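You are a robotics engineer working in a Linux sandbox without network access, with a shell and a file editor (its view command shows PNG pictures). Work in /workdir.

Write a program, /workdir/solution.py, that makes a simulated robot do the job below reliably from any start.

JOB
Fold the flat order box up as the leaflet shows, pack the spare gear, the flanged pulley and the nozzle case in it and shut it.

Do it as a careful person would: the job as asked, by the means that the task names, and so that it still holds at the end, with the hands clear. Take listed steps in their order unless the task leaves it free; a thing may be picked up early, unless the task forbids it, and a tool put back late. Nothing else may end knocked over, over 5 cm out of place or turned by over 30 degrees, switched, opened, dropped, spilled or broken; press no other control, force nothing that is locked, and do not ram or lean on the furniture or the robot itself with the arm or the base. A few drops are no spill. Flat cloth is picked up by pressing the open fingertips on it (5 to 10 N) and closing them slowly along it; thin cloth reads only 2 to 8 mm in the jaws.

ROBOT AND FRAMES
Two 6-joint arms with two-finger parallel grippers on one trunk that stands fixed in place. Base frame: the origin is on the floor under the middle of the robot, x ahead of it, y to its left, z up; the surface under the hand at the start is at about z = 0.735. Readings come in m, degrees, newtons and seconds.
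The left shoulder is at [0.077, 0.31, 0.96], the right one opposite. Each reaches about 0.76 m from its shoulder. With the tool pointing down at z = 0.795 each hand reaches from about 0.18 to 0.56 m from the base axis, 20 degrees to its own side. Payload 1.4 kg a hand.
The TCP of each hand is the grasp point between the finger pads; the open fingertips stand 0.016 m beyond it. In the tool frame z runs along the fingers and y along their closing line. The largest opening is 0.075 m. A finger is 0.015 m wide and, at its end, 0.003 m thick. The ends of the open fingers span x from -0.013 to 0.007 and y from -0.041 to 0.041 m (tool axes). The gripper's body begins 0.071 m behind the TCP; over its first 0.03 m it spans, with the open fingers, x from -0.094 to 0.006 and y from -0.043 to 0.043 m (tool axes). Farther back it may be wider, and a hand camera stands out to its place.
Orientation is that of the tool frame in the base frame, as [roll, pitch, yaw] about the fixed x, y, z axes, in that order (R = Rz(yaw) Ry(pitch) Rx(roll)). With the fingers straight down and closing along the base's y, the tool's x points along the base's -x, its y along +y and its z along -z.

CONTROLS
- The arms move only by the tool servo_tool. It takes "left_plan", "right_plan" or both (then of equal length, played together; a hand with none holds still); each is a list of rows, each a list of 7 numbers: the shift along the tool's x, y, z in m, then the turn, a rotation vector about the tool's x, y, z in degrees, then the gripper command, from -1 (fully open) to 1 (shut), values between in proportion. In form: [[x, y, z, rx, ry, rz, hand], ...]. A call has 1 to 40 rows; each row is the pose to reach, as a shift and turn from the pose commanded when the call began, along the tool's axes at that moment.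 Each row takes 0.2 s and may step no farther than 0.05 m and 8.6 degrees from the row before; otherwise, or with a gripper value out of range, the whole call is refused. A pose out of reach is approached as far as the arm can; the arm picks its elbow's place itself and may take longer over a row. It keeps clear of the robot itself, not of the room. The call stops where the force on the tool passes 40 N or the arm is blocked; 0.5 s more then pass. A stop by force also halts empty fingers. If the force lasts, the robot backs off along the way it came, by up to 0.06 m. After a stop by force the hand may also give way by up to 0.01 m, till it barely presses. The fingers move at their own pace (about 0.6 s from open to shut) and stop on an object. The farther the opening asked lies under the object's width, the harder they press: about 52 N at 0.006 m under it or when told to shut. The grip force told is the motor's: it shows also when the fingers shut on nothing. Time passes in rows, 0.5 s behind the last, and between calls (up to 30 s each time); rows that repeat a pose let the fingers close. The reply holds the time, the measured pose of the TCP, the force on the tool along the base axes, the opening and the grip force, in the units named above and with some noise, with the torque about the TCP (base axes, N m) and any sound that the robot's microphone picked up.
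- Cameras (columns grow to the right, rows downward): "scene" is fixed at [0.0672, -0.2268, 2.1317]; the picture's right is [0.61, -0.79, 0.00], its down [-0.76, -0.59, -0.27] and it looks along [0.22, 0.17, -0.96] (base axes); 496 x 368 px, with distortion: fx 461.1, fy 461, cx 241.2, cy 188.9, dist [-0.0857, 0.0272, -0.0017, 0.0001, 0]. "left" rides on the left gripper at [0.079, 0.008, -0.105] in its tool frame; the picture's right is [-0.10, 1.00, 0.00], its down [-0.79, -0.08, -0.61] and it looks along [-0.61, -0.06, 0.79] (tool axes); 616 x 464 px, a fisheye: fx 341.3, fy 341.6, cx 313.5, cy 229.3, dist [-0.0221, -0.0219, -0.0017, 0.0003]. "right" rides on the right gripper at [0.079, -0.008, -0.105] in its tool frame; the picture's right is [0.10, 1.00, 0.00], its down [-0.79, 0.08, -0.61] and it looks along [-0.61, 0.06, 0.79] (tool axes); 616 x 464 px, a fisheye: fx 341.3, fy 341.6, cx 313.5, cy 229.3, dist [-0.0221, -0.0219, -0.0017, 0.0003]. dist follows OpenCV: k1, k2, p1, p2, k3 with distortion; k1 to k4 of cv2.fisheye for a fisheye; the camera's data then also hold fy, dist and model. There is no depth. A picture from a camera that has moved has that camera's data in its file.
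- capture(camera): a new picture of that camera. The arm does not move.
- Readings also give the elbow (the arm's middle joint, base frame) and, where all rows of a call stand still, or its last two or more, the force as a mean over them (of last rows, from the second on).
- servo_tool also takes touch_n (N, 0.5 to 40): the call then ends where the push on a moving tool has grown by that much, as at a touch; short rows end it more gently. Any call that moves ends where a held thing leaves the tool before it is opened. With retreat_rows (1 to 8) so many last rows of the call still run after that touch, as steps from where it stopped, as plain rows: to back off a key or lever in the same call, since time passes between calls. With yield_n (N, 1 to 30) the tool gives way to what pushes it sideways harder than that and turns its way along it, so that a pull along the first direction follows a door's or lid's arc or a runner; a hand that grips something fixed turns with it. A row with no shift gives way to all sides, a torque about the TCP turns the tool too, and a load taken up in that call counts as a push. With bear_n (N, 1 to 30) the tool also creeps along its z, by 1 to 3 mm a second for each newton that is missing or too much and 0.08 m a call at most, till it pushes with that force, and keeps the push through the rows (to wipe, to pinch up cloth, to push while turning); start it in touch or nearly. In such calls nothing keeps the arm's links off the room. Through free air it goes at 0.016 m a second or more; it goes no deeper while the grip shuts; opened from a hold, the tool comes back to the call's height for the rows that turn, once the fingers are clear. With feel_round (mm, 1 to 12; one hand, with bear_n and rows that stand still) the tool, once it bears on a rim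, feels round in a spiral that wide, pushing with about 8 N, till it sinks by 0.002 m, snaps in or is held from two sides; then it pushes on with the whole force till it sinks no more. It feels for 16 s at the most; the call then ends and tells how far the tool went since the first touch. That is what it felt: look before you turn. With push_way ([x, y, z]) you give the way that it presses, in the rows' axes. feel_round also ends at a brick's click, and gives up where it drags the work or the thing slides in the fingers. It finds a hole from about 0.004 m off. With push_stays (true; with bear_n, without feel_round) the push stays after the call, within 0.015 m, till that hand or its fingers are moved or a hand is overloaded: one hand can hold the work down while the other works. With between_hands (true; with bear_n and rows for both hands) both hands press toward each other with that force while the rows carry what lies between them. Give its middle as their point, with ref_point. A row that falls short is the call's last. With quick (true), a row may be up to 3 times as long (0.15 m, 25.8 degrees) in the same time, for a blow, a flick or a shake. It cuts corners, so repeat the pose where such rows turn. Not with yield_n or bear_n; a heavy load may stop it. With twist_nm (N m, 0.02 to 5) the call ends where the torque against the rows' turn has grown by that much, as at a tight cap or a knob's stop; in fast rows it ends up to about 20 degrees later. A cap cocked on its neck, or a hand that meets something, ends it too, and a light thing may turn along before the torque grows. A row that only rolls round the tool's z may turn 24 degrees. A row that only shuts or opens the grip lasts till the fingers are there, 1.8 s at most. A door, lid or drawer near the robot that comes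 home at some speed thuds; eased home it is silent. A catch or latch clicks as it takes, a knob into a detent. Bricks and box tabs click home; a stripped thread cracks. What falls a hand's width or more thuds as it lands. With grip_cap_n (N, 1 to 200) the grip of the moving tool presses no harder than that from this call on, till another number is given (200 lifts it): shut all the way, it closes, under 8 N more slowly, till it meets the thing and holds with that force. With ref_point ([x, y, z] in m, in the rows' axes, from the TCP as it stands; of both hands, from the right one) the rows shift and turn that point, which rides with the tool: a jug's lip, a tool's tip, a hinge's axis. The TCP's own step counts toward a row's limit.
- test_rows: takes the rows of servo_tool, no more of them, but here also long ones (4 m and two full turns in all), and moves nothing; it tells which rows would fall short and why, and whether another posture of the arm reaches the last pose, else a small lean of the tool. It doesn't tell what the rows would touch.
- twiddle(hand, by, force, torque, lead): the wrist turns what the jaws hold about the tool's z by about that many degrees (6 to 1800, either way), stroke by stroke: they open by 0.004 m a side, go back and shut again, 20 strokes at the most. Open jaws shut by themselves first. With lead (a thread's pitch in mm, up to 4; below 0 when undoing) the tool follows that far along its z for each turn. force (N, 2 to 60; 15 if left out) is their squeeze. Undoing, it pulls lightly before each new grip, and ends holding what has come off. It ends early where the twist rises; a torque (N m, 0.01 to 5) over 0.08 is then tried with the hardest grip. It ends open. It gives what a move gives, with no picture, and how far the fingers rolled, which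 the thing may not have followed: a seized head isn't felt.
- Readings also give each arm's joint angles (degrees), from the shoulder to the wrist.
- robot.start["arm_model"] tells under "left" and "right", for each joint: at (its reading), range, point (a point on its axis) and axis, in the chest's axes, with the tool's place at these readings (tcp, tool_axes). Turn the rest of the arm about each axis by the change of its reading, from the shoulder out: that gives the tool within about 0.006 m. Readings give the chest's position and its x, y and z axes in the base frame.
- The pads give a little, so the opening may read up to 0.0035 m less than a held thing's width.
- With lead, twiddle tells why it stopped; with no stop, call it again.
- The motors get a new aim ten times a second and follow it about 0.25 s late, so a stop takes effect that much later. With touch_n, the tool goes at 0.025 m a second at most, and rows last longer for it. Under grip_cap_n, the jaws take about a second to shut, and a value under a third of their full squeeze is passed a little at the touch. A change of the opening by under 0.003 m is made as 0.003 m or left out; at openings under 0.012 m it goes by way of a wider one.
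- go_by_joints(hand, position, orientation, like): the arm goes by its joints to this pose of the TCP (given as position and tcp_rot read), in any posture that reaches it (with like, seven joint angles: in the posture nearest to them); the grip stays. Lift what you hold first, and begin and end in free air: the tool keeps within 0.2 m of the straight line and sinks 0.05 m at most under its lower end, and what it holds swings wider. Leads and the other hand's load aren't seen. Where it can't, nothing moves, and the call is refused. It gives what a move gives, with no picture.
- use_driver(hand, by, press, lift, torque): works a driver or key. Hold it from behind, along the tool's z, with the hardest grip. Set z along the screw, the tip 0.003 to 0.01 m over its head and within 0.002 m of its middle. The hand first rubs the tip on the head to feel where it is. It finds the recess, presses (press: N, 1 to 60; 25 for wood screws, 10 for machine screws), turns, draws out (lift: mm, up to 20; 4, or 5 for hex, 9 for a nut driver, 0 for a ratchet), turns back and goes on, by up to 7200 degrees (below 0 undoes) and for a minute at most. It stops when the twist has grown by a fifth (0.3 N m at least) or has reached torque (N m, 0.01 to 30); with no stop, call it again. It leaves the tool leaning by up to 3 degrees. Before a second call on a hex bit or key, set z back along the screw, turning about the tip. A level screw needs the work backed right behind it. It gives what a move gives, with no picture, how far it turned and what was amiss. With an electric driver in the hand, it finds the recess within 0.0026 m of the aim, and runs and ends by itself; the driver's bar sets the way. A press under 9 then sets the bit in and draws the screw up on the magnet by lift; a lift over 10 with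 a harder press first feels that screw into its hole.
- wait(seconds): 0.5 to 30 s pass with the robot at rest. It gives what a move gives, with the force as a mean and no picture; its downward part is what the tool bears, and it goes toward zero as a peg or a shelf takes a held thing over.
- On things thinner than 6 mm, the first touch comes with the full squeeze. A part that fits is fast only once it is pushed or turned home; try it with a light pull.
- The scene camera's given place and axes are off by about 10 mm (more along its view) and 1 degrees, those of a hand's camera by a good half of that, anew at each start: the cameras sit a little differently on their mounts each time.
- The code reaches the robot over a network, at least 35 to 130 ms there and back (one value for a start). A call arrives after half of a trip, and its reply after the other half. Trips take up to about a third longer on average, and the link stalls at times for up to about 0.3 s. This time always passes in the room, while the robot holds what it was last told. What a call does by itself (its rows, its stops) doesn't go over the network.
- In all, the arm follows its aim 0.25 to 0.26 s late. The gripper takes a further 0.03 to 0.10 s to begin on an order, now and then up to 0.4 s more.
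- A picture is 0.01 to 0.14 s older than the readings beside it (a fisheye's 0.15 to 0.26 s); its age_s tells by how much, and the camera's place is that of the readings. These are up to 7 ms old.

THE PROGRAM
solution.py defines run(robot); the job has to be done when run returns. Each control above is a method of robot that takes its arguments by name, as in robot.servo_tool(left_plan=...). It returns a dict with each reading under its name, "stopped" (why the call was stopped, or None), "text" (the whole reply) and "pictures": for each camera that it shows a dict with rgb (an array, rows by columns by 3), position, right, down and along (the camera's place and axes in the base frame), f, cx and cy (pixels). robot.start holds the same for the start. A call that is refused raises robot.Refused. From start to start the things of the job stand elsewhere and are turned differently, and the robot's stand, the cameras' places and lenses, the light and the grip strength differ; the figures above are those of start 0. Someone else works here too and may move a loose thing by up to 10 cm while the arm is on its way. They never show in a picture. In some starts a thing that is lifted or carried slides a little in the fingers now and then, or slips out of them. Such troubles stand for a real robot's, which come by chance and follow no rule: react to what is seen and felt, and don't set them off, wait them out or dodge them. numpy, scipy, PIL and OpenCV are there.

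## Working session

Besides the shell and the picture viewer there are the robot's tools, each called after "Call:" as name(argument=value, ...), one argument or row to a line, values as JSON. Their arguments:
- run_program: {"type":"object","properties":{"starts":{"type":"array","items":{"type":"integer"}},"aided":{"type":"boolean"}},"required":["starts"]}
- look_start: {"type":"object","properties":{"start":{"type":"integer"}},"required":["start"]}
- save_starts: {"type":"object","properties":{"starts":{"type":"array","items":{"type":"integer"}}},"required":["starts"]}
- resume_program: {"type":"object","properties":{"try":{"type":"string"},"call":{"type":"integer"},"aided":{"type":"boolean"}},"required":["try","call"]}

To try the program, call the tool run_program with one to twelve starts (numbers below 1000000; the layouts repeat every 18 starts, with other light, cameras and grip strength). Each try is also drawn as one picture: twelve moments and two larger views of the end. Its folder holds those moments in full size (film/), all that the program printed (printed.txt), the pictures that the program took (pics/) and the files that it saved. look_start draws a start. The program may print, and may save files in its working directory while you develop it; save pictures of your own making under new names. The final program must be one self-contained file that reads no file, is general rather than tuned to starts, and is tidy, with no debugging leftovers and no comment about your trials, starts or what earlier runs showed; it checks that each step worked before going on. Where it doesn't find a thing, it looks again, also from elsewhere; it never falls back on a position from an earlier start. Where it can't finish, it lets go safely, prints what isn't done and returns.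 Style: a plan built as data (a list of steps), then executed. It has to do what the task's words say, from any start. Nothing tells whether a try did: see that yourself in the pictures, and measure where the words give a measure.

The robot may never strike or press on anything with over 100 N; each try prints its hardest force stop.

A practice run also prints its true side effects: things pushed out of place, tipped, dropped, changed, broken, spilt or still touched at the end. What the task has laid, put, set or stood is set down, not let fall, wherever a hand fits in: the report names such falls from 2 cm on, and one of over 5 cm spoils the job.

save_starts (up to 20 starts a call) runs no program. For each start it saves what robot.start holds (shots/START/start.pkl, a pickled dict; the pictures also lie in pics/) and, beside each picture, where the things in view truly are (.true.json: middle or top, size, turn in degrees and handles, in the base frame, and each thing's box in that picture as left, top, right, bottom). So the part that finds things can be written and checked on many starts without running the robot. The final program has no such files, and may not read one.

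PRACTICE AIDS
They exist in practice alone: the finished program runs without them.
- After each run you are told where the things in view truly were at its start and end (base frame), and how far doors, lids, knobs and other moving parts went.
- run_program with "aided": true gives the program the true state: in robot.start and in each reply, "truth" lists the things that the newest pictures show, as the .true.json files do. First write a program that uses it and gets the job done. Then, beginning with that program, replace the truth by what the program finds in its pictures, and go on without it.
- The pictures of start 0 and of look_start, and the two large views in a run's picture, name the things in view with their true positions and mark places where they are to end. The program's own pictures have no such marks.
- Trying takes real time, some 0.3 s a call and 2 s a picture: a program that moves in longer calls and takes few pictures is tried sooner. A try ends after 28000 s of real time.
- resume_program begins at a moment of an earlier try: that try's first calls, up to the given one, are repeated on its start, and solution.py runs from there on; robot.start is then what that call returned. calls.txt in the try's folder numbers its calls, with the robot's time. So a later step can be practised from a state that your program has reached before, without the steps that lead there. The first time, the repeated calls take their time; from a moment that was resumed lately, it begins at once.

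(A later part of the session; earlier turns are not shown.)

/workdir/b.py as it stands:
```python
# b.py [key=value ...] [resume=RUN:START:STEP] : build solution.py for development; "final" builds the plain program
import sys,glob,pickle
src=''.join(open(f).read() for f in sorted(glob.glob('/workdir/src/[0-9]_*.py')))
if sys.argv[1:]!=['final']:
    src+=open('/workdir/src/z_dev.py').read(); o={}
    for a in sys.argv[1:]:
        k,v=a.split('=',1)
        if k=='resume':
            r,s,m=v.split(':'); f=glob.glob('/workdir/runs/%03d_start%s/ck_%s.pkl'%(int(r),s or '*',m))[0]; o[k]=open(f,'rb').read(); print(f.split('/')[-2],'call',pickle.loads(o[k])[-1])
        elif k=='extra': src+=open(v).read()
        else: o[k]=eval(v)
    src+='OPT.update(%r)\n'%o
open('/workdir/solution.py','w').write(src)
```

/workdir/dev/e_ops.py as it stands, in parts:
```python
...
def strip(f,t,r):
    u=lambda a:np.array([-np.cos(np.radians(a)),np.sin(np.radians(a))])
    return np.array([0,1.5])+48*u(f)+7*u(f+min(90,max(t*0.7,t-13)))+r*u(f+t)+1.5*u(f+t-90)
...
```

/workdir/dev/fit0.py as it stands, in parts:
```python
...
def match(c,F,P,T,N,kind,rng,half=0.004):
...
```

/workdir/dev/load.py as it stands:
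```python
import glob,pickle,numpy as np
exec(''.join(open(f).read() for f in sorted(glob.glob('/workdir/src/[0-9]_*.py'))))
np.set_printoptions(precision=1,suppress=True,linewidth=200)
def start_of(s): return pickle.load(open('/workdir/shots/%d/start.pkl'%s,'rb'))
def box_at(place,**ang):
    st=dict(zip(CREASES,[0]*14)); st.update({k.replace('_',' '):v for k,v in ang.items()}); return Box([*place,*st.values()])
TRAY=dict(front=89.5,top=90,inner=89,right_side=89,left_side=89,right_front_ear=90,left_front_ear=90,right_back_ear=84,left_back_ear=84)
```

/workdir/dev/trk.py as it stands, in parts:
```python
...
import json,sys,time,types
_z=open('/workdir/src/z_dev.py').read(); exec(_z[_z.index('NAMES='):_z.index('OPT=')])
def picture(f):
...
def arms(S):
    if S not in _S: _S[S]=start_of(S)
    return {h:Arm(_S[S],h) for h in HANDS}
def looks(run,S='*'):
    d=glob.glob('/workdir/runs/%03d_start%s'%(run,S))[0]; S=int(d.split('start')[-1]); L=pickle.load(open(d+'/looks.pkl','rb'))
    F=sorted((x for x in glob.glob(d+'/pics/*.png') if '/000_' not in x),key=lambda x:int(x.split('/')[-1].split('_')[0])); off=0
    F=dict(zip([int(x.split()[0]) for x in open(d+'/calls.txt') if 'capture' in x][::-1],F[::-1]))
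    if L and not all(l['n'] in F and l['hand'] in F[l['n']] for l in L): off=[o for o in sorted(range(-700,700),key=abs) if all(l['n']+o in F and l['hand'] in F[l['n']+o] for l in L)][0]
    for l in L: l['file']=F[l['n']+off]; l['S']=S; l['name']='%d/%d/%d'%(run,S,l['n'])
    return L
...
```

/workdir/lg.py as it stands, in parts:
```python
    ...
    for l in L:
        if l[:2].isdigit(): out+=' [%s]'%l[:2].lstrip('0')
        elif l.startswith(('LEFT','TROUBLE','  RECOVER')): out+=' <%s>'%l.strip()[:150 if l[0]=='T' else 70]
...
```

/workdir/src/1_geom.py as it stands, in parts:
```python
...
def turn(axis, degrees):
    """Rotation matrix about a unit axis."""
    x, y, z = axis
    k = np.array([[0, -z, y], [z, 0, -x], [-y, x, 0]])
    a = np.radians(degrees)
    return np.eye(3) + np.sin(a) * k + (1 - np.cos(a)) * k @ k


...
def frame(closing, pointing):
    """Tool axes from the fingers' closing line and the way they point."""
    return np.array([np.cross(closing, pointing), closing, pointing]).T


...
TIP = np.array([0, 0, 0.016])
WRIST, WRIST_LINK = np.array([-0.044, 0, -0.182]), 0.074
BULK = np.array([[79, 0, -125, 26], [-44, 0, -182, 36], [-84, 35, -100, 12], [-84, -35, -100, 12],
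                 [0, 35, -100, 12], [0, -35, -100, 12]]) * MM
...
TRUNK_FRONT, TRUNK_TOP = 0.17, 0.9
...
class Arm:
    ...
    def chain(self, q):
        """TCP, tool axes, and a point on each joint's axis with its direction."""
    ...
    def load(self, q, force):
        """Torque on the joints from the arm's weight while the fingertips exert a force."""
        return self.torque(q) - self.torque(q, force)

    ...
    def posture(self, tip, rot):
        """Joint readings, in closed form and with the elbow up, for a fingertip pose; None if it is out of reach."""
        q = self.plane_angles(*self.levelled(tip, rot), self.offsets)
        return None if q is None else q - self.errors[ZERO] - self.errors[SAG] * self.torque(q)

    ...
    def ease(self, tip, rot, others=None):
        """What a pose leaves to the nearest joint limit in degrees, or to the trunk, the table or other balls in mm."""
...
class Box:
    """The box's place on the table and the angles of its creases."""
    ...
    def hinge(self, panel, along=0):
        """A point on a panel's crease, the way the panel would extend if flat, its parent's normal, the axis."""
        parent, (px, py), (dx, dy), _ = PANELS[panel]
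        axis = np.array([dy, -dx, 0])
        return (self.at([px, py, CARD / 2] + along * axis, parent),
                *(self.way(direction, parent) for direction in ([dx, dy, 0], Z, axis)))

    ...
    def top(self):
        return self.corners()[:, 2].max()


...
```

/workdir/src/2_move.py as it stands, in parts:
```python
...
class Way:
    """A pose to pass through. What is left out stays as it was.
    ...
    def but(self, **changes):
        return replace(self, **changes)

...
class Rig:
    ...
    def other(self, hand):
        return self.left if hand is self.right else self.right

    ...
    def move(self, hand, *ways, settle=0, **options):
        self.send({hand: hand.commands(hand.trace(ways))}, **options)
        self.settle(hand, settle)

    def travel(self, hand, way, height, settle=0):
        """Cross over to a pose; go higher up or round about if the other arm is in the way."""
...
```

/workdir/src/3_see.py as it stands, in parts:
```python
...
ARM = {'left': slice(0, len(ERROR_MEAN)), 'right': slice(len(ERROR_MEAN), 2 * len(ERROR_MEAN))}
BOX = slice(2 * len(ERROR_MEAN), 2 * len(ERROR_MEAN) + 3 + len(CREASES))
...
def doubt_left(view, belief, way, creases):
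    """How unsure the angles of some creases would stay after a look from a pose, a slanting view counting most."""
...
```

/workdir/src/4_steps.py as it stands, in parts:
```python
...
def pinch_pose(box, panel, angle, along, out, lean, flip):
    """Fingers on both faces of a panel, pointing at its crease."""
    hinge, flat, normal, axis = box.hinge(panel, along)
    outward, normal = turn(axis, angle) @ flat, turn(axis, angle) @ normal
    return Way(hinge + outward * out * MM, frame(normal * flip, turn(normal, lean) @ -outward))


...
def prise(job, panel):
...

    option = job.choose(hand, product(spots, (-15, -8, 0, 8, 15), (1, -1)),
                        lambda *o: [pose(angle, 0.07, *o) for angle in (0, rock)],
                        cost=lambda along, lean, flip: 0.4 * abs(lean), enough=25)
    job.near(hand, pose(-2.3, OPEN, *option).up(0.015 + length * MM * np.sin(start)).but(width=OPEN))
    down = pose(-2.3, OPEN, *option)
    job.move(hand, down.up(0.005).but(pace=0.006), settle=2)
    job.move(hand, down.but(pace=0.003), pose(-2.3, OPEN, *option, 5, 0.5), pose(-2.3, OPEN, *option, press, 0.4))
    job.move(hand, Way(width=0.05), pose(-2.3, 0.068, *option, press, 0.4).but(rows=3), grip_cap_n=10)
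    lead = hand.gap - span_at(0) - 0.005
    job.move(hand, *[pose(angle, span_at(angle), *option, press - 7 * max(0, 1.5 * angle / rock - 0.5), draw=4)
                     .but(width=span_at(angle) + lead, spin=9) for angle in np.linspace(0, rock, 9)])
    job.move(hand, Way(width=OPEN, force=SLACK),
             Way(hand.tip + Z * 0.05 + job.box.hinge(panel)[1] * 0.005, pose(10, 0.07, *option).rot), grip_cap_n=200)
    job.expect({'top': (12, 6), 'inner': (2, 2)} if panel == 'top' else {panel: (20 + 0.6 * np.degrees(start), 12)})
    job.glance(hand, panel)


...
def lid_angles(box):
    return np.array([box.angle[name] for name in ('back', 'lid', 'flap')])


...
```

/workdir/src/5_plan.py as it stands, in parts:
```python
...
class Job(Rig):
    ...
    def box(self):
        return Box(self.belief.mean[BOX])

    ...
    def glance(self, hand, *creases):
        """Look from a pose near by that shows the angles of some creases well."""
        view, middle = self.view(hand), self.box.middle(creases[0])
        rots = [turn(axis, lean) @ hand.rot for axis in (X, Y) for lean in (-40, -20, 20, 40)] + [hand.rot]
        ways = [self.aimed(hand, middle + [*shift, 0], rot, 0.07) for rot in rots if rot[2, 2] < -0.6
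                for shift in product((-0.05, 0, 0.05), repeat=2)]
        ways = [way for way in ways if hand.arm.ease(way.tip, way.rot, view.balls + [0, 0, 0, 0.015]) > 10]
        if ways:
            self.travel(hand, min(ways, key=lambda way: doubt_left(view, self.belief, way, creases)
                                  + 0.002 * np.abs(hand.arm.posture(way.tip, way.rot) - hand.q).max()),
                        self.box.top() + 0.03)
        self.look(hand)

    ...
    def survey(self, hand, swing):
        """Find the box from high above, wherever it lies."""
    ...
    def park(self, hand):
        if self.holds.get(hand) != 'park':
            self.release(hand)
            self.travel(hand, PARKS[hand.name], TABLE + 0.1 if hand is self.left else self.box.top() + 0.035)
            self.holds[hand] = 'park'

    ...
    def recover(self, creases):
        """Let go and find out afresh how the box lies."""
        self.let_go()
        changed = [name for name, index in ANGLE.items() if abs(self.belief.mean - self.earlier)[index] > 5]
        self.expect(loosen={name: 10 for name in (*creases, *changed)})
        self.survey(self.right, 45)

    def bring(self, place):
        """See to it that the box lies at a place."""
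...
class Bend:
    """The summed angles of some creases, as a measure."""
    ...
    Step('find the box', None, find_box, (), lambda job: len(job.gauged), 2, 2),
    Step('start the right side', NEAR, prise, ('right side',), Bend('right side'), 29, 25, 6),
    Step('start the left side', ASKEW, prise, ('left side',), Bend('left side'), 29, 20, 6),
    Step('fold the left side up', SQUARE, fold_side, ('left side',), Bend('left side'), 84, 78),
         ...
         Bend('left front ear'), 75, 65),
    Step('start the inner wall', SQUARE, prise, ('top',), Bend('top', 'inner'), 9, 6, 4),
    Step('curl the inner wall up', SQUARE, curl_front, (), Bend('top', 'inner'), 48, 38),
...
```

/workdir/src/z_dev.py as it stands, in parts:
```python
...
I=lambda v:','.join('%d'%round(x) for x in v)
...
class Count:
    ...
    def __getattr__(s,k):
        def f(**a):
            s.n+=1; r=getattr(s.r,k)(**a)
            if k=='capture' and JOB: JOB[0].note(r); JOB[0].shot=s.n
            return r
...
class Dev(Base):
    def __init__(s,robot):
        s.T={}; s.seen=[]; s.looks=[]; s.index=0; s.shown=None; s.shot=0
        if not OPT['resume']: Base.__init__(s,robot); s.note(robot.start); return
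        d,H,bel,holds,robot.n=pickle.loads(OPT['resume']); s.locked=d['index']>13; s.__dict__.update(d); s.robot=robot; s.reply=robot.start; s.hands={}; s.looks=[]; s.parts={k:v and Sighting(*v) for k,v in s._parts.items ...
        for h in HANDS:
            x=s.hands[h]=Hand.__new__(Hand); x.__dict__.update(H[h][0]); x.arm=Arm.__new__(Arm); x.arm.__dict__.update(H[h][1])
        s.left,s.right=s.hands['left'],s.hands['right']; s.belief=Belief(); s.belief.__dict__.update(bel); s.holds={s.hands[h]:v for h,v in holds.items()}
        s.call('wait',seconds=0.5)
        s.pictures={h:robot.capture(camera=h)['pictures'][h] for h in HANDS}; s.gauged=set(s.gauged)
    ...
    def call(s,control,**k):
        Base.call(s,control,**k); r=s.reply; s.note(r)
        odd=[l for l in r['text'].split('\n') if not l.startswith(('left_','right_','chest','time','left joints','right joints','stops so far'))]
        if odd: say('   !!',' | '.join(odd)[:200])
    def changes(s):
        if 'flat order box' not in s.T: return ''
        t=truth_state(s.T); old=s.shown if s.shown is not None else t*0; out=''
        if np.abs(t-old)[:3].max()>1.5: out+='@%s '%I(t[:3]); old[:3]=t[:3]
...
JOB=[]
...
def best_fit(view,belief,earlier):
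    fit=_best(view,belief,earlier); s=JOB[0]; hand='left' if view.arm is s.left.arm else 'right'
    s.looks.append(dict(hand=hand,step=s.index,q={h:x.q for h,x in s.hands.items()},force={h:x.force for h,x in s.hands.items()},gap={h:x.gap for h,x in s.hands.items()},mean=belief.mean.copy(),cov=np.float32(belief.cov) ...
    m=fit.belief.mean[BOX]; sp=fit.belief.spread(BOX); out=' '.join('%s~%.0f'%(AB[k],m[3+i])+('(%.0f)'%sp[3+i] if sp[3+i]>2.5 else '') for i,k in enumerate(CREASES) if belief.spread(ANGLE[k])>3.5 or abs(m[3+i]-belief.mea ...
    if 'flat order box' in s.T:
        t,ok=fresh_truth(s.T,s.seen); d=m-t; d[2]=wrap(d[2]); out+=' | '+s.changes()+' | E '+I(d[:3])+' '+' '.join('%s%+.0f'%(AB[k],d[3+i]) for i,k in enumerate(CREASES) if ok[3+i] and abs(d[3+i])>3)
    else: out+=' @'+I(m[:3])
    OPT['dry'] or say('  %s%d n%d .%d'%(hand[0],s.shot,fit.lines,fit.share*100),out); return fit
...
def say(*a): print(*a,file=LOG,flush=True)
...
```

```bash
cd /workdir && grep -n "TRUNK\|def apart" -A0 dev/*.py | head; ls runs/095_start25/pics | wc -l; grep -c capture runs/095_start25/calls.txt; cat > /tmp/t9.py <<'E'
exec(open('/workdir/dev/trk.py').read())
for S,n in ((25,276),(29,284),(24,None),(26,None),(28,None)):
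    L=pickle.load(open('/workdir/runs/095_start%d/looks.pkl'%S,'rb')); l=[l for l in L if l['step']==15][0]
    A=arms(S); a=A['right']; a.errors=l['after'][ARM['right']]; box=Box(l['after'][BOX]); panel='right wing'
    print(S,box.state[:3],lid_angles(box),'foot',a.points[0]*1e3,'chest',np.array(start_of(S)['chest position'])*1e3)
    def pose(angle, lean, flip):
        axis = box.hinge(panel)[3]; upward = np.sign(axis @ box.way(Y, 'lid'))
        way = pinch_pose(box, panel, angle, 34 * upward, 28, 0, flip); closing = way.rot[:, 1]
        return way.but(rot=frame(closing, turn(closing * flip, lean * upward) @ (-axis * upward)), spin=8)
    for lean in (0,8,15):
        out=[]
        for ang in (0,80,120,145,158):
            w=pose(ang,lean,-1); q=a.posture(w.tip,w.rot); tcp,rot,pts,_=a.chain(q); c=np.vstack([tcp+rot@TIP+BULK[:,:3]@rot.T,pts[3]]); r=np.r_[BULK[:,3],0.04]
            room=np.maximum(c[:,0]-r-TRUNK_FRONT,c[:,2]-r-TRUNK_TOP); k=room.argmin()
            out.append('%d: %.0f nom %.0f k%d %s'%(ang,a.ease(w.tip,w.rot),room[k]*1e3,k,(c[k]*1e3).round()))
        print('  lean',lean,' | '.join(out[2:]))
E
python3 /tmp/t9.py
```

```text
dev/a_geom.py:64:TRUNK_FRONT, TRUNK_TOP = 0.17, 0.9
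--
dev/a_geom.py:192:        room = min(np.maximum(ahead - TRUNK_FRONT, above - TRUNK_TOP).min(), 3 * (above.min() - TABLE) + 0.015)
--
dev/tools.py:65:def apart(ql,wl,qr,wr):
--
dev/tools.py:96:    return 'q %s trunk %d table %d'%(I(q),np.maximum(a-TRUNK_FRONT,u-TRUNK_TOP).min()/MM,(u.min()-TABLE)/MM)
140
67
25 [ 449.5 -122.9  133.2] [27.1 33.9  0.9] foot [  59.8 -300.   919. ] chest [ -0.1  -0.  959.9]
  lean 0 120: 12 nom 12 k0 [ 181. -224.  938.] | 145: 19 nom 18 k0 [ 178. -204.  944.] | 158: 24 nom 22 k0 [ 180. -193.  948.]
  lean 8 120: 28 nom 28 k0 [ 193. -225.  954.] | 145: 33 nom 31 k0 [ 191. -212.  957.] | 158: 35 nom 34 k0 [ 192. -205.  960.]
  lean 15 120: 41 nom 40 k0 [ 205. -225.  966.] | 145: 43 nom 41 k0 [ 204. -218.  967.] | 158: 41 nom 42 k0 [ 204. -215.  968.]
29 [ 451.8 -124.4  133.4] [34.6 34.6  1.6] foot [  59.8 -300.   919. ] chest [ -0.1   0.  959.9]
  lean 0 120: 37 nom 37 k0 [ 208. -203.  963.] | 145: 42 nom 43 k0 [ 206. -184.  969.] | 158: 40 nom 47 k0 [ 208. -174.  973.]
  lean 8 120: 48 nom 50 k0 [ 222. -203.  976.] | 145: 50 nom 54 k0 [ 220. -191.  980.] | 158: 46 nom 57 k0 [ 221. -185.  983.]
  lean 15 120: 40 nom 60 k0 [ 235. -201.  986.] | 145: 43 nom 62 k0 [ 234. -197.  988.] | 158: 46 nom 64 k0 [ 234. -194.  990.]
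24 [ 447.2 -121.4  133. ] [31.5 33.9  0.8] foot [  59.9 -299.8  919.1] chest [  0.    0.2 960. ]
  lean 0 120: 26 nom 30 k0 [ 185. -208.  956.] | 145: 32 nom 37 k0 [ 186. -187.  963.] | 158: 34 nom 41 k0 [ 191. -178.  967.]
  lean 8 120: 41 nom 45 k0 [ 199. -208.  971.] | 145: 44 nom 50 k0 [ 200. -195.  976.] | 158: 40 nom 53 k0 [ 204. -189.  979.]
  lean 15 120: 42 nom 57 k0 [ 212. -207.  983.] | 145: 45 nom 60 k0 [ 214. -201.  986.] | 158: 46 nom 61 k0 [ 216. -198.  987.]
26 [ 449.2 -121.4  132.8] [30.2 32.1  0.3] foot [  59.8 -299.9  919.2] chest [ -0.1   0.1 960.1]
  lean 0 120: 17 nom 20 k0 [ 172. -206.  946.] | 145: 24 nom 28 k0 [ 174. -186.  954.] | 158: 28 nom 33 k0 [ 178. -177.  959.]
  lean 8 120: 33 nom 35 k0 [ 185. -206.  961.] | 145: 38 nom 41 k0 [ 187. -194.  967.] | 158: 35 nom 44 k0 [ 191. -189.  970.]
  lean 15 120: 46 nom 47 k0 [ 197. -206.  973.] | 145: 44 nom 50 k0 [ 200. -200.  976.] | 158: 40 nom 52 k0 [ 203. -198.  978.]
28 [ 448.4 -124.1  132.9] [31.3 34.1  0.8] foot [  60.  -299.9  919.2] chest [  0.1   0.1 960.1]
  lean 0 120: 26 nom 27 k0 [ 188. -216.  953.] | 145: 32 nom 33 k0 [ 186. -195.  959.] | 158: 34 nom 37 k0 [ 188. -185.  963.]
  lean 8 120: 41 nom 42 k0 [ 202. -216.  968.] | 145: 43 nom 46 k0 [ 200. -203.  972.] | 158: 40 nom 48 k0 [ 201. -196.  974.]
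  lean 15 120: 43 nom 54 k0 [ 215. -215.  980.] | 145: 45 nom 55 k0 [ 213. -209.  981.] | 158: 46 nom 56 k0 [ 214. -206.  982.]
```

```bash
cd /workdir && python3 - <<'E'
s=open('src/4_steps.py').read()
s=s.replace('''    job.move(hand, Way(width=0.05), pose(-2.3, 0.068, *option, press, 0.4).but(rows=3), grip_cap_n=10)
''','''    job.move(hand, Way(width=0.05), pose(-2.3, 0.068, *option, press, 0.4).but(rows=3), grip_cap_n=10)
    job.move(hand, pose(-2.3, 0.068, *option, press, 0.15).but(rows=4))
''')
open('src/4_steps.py','w').write(s)
s=open('src/5_plan.py').read()
s=s.replace('''        self.survey(self.right, 45)
''','''        self.survey(self.right, 45)
        self.park(self.right)
''')
s=s.replace('''        if ways:
            self.travel(hand, min(ways, key=lambda way: doubt_left(view, self.belief, way, creases)
                                  + 0.002 * np.abs(hand.arm.posture(way.tip, way.rot) - hand.q).max()),
                        self.box.top() + 0.03)
''','''        costs = [doubt_left(view, self.belief, way, creases)
                 + 0.002 * np.abs(hand.arm.posture(way.tip, way.rot) - hand.q).max() for way in ways]
        with suppress(Trouble):
            if ways:
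                self.travel(hand, ways[np.argmin(costs)], self.box.top() + 0.03)
''')
s=s.replace("Bend('top', 'inner'), 9, 6, 4)","Bend('top', 'inner'), 9, 6, 9)").replace("29, 25, 6)","29, 25, 9)").replace("29, 20, 6)","29, 20, 9)")
open('src/5_plan.py','w').write(s)
s=open('src/z_dev.py').read()
s=s.replace("if odd: say('   !!',' | '.join(odd)[:200])","""if odd: say('   !!',' | '.join(odd)[:200])
        for h in s.hands.values():
            if h.name+' hand out' in r['text']:
                tcp,rot,pts,_=h.arm.chain(h.q); say('   at q',I(h.q),'tip',I((tcp+rot@TIP)*1e3),'cam',I((tcp+rot@(TIP+BULK[0,:3]))*1e3),'wrist',I((tcp+rot@(TIP+WRIST))*1e3),I(pts[3]*1e3),'other',I(s.other(h).q))""")
s=s.replace("n=s.shot))","n=s.shot,cap=s.cap))").replace("JOB[0].shot=s.n","JOB[0].shot=s.n; JOB[0].cap+=1").replace("s.shot=0\n","s.shot=0; s.cap=0\n").replace("        s.call('wait',seconds=0.5)","        s.cap=2; s.call('wait',seconds=0.5)")
open('src/z_dev.py','w').write(s)
s=open('dev/trk.py').read()
s=s.replace("    F=dict(zip(","    if L and 'cap' in L[0]:\n        for l in L: l['file']=F[len(F)-max(x['cap'] for x in L)+l['cap']-1] if 0 else F[l['cap']-1]; l['S']=S; l['name']='%d/%d/%d'%(run,S,l['n'])\n        return L\n    F=dict(zip(")
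open('dev/trk.py','w').write(s)
E
python3 b.py verbose=1 stop=10 halt=1 resume=95:27:09
```

```text
095_start27 call 173
```

Call:
resume_program(
  try="095_start27",
  call=173,
  aided=true,
)

```text
start 27: the program ran to its end; ended at 474 s after 29 calls; force stops 0; side effects: none; picture: runs/098_start27/film.png
truly, at the start (base frame, m): flat order box middle [0.451, -0.17, 0.736], turned 173.0 degrees; spare gear middle [0.403, 0.182, 0.754], turned -109.0 degrees; flat order box inside top [0.451, -0.172, 0.738], turned 173.0 degrees; flanged pulley middle [0.481, 0.155, 0.754], turned -109.0 degrees; nozzle case middle [0.56, 0.128, 0.754], turned -105.0 degrees; flat order box right side middle [0.336, -0.157, 0.736], turned to 0.0 degrees (shut 90.0, open 0.0); flat order box right front ear middle [0.348, -0.055, 0.736], turned to -0.0 degrees (shut 90.0, open 0.0); flat order box right back ear middle [0.325, -0.256, 0.736], turned to 0.0 degrees (shut 90.0, open 0.0); flat order box front wall middle [0.463, -0.07, 0.736], turned to -0.0 degrees (shut 90.0, open 0.0); flat order box wall top middle [0.466, -0.043, 0.736], turned to -0.0 degrees (shut 90.0, open 0.0); flat order box inner wall middle [0.469, -0.016, 0.736], turned to 0.0 degrees (shut 90.0, open 0.0); flat order box back wall middle [0.439, -0.27, 0.736], turned to -0.0 degrees (shut 90.0, open 0.0); flat order box right lid wing middle [0.323, -0.356, 0.736], turned to 0.0 degrees (shut 90.0, open 0.0); flat order box left side middle [0.566, -0.184, 0.736], turned to 0.0 degrees (shut 90.0, open 0.0); flat order box lid middle [0.428, -0.365, 0.736], turned to 0.0 degrees (shut 90.0, open 0.0); flat order box left front ear middle [0.578, -0.082, 0.736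], turned to -0.0 degrees (shut 90.0, open 0.0)
truly, at the end (base frame, m): flat order box middle [0.41, -0.159, 0.737], turned -166.0 degrees; spare gear middle [0.403, 0.182, 0.754], turned -109.0 degrees; flat order box inside top [0.411, -0.16, 0.738], turned -166.0 degrees; flanged pulley middle [0.481, 0.155, 0.754], turned -109.0 degrees; nozzle case middle [0.56, 0.128, 0.754], turned -105.0 degrees; flat order box wall top middle [0.378, -0.035, 0.737], turned to 10.9 degrees (shut 90.0, open 0.0); flat order box front wall middle [0.385, -0.061, 0.737], turned to -0.0 degrees (shut 90.0, open 0.0); flat order box inner wall middle [0.372, -0.009, 0.742], turned to -1.3 degrees (shut 90.0, open 0.0); flat order box left front ear middle [0.453, -0.065, 0.763], turned to 76.1 degrees (shut 90.0, open 0.0); flat order box right front ear middle [0.329, -0.099, 0.762], turned to 80.6 degrees (shut 90.0, open 0.0); flat order box right side middle [0.321, -0.182, 0.761], turned to 88.0 degrees (shut 90.0, open 0.0); flat order box left side middle [0.501, -0.135, 0.761], turned to 85.8 degrees (shut 90.0, open 0.0); flat order box left back ear middle [0.494, -0.216, 0.762], turned to 83.4 degrees (shut 90.0, open 0.0); flat order box right back ear middle [0.366, -0.249, 0.761], turned to 82.3 degrees (shut 90.0, open 0.0); flat order box back wall middle [0.435, -0.256, 0.736], turned to 0.0 degrees (shut 90.0, open 0.0); order board middle [0.477, 0.157, 0.74], turned -109.0 degrees
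truly, parts that move: flat order box right side turns from 90 (shut) to 0 (open) degrees: 0 at the start, 0 to 88 on the way, 88 at the end; flat order box right front ear turns from 90 (shut) to 0 (open) degrees: -0 at the start, -0 to 81 on the way, 80.6 at the end; flat order box right back ear turns from 90 (shut) to 0 (open) degrees: 0 at the start, 0 to 82.7 on the way, 82.3 at the end; flat order box front wall turns from 90 (shut) to 0 (open) degrees: -0 at the start, -0.2 to -0 on the way, -0 at the end; flat order box wall top turns from 90 (shut) to 0 (open) degrees: -0 at the start, -0.2 to 33.9 on the way, 10.9 at the end; flat order box inner wall turns from 90 (shut) to 0 (open) degrees: 0 at the start, -1.5 to 14.9 on the way, -1.3 at the end; flat order box back wall turns from 90 (shut) to 0 (open) degrees: -0 at the start, -0.1 to -0 on the way, 0 at the end; flat order box right lid wing turns from 90 (shut) to 0 (open) degrees: 0 at the start, 0 to 0 on the way, 0 at the end
```

```bash
cd /workdir && python3 lg.py 97 27 9 | grep -v 'F -\?[01],-\?[012],-\?[0-3] \|^#' | cut -c1-200 | head -32
```

```text
(no output)
```

```bash
cd /workdir; python3 lg.py 98 27 9 | grep -v 'F -\?[01],-\?[012],-\?[0-3] \|^#' | cut -c1-200 | head -32
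```

```text
09 start the inner wall (call 176, 420s)
r180 n135 .92 | E 1,-1,-1
r 14,-152,6 e 4,3,-5 F 0,0,-26 R -1,2,26 w75
r 14,-151,6 e 4,5,-5 F -1,0,-24 R 1,2,23 w65 @408,-152,194
r 14,-150,6 e 4,5,-5 F -1,0,-23 R -2,0,23 w63
r 14,-143,24 e 4,4,-3 F 0,6,-13 R -4,5,14 w56 @409,-155,194 t=28 i=15
r189 n153 .89 t~4 | E 1,-1,0
r191 n133 .95 | E 1,-1,0
r 15,-151,6 e 3,3,-5 F 0,0,-26 R 0,0,25 w75
r 13,-148,6 e 5,3,-5 F 0,0,-23 R 2,3,22 w64 @409,-154,194
r 14,-148,6 e 4,3,-5 F 0,0,-23 R 1,2,22 w64
r 13,-142,23 e 5,3,-3 F 0,5,-13 R 1,6,15 w57 @410,-156,194 t=34 i=14
r201 n157 .85 t~8 | E 1,0,0
```

```bash
cd /workdir && sed -i 's/ rfe~/ rfe~/' lg.py && python3 - <<'E'
s=open('/workdir/lg.py').read()
s=s.replace("v=re.findall(r'(\\w+)~(-?\\d+)',l.split('|')[0]);","v=[x for x in re.findall(r'(\\w+)~(-?\\d+)',l.split('|')[0]) if not(step>11 and x[0] in('rfe','lfe','t','i') and step!=12)];")
s=s.replace("if l[:2].isdigit(): out+=' [%s]'%l[:2].lstrip('0')","if l[:2].isdigit(): out+=' [%s]'%l[:2].lstrip('0'); step=int(l[:2])\n        elif l.startswith('   at q') or 'hand out' in l: out+=' {%s}'%l.strip()[-110:]")
s=s.replace("if '| E' in l and int(re.search(r'\\d+',x).group())>6]","if '| E' in l and int(re.search(r'\\d+',x).group())>(6 if step<13 or not re.match('rfe|lfe|t|i',x) else 25)]")
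open('/workdir/lg.py','w').write(s)
E
python3 lg.py 95 24 | cut -c1-900; python3 b.py verbose=0
```

```text
24: [] [1] rs20, rs35, [2] rs33, ls14, ls30, [3] rs83, rs44, ls88 lfe-13 lbe-15, [4] lfe-12, rs83 rfe-10 rbe-11, rs89 rfe-22 rbe-23, [5] rfe81, [6] rbe82, [7] lbe80, lbe84, [8] lfe80, [9] t0, t5, t7, t11, [10] t60, [11] f42 t45, [12] f90 t81 i94, [13] [14] b32 l34 fl1, [15] rw77, !r284:fl+7 [16] !r286:fl+7 lw78, [17] lw93, [18] {hed as far as the arm can: row 14 (row 14: the arm would meet the other arm; short by 0.003 m and 1.0 degrees)} <RECOVER ['a move fell short'] @449,-122,134 b=25 l=31 rbe=82 rw=95> rw93, rw93, [19] rw93, rw93, b32 l34 fl51, [20] [21] [22] [23] fl51, b44 l33, !r388:fl-7 [24] !l391:fl-7 l64, l64 fl74, b87 l88 fl88, [25] fl87, b91 l90, <LEFT []>
```

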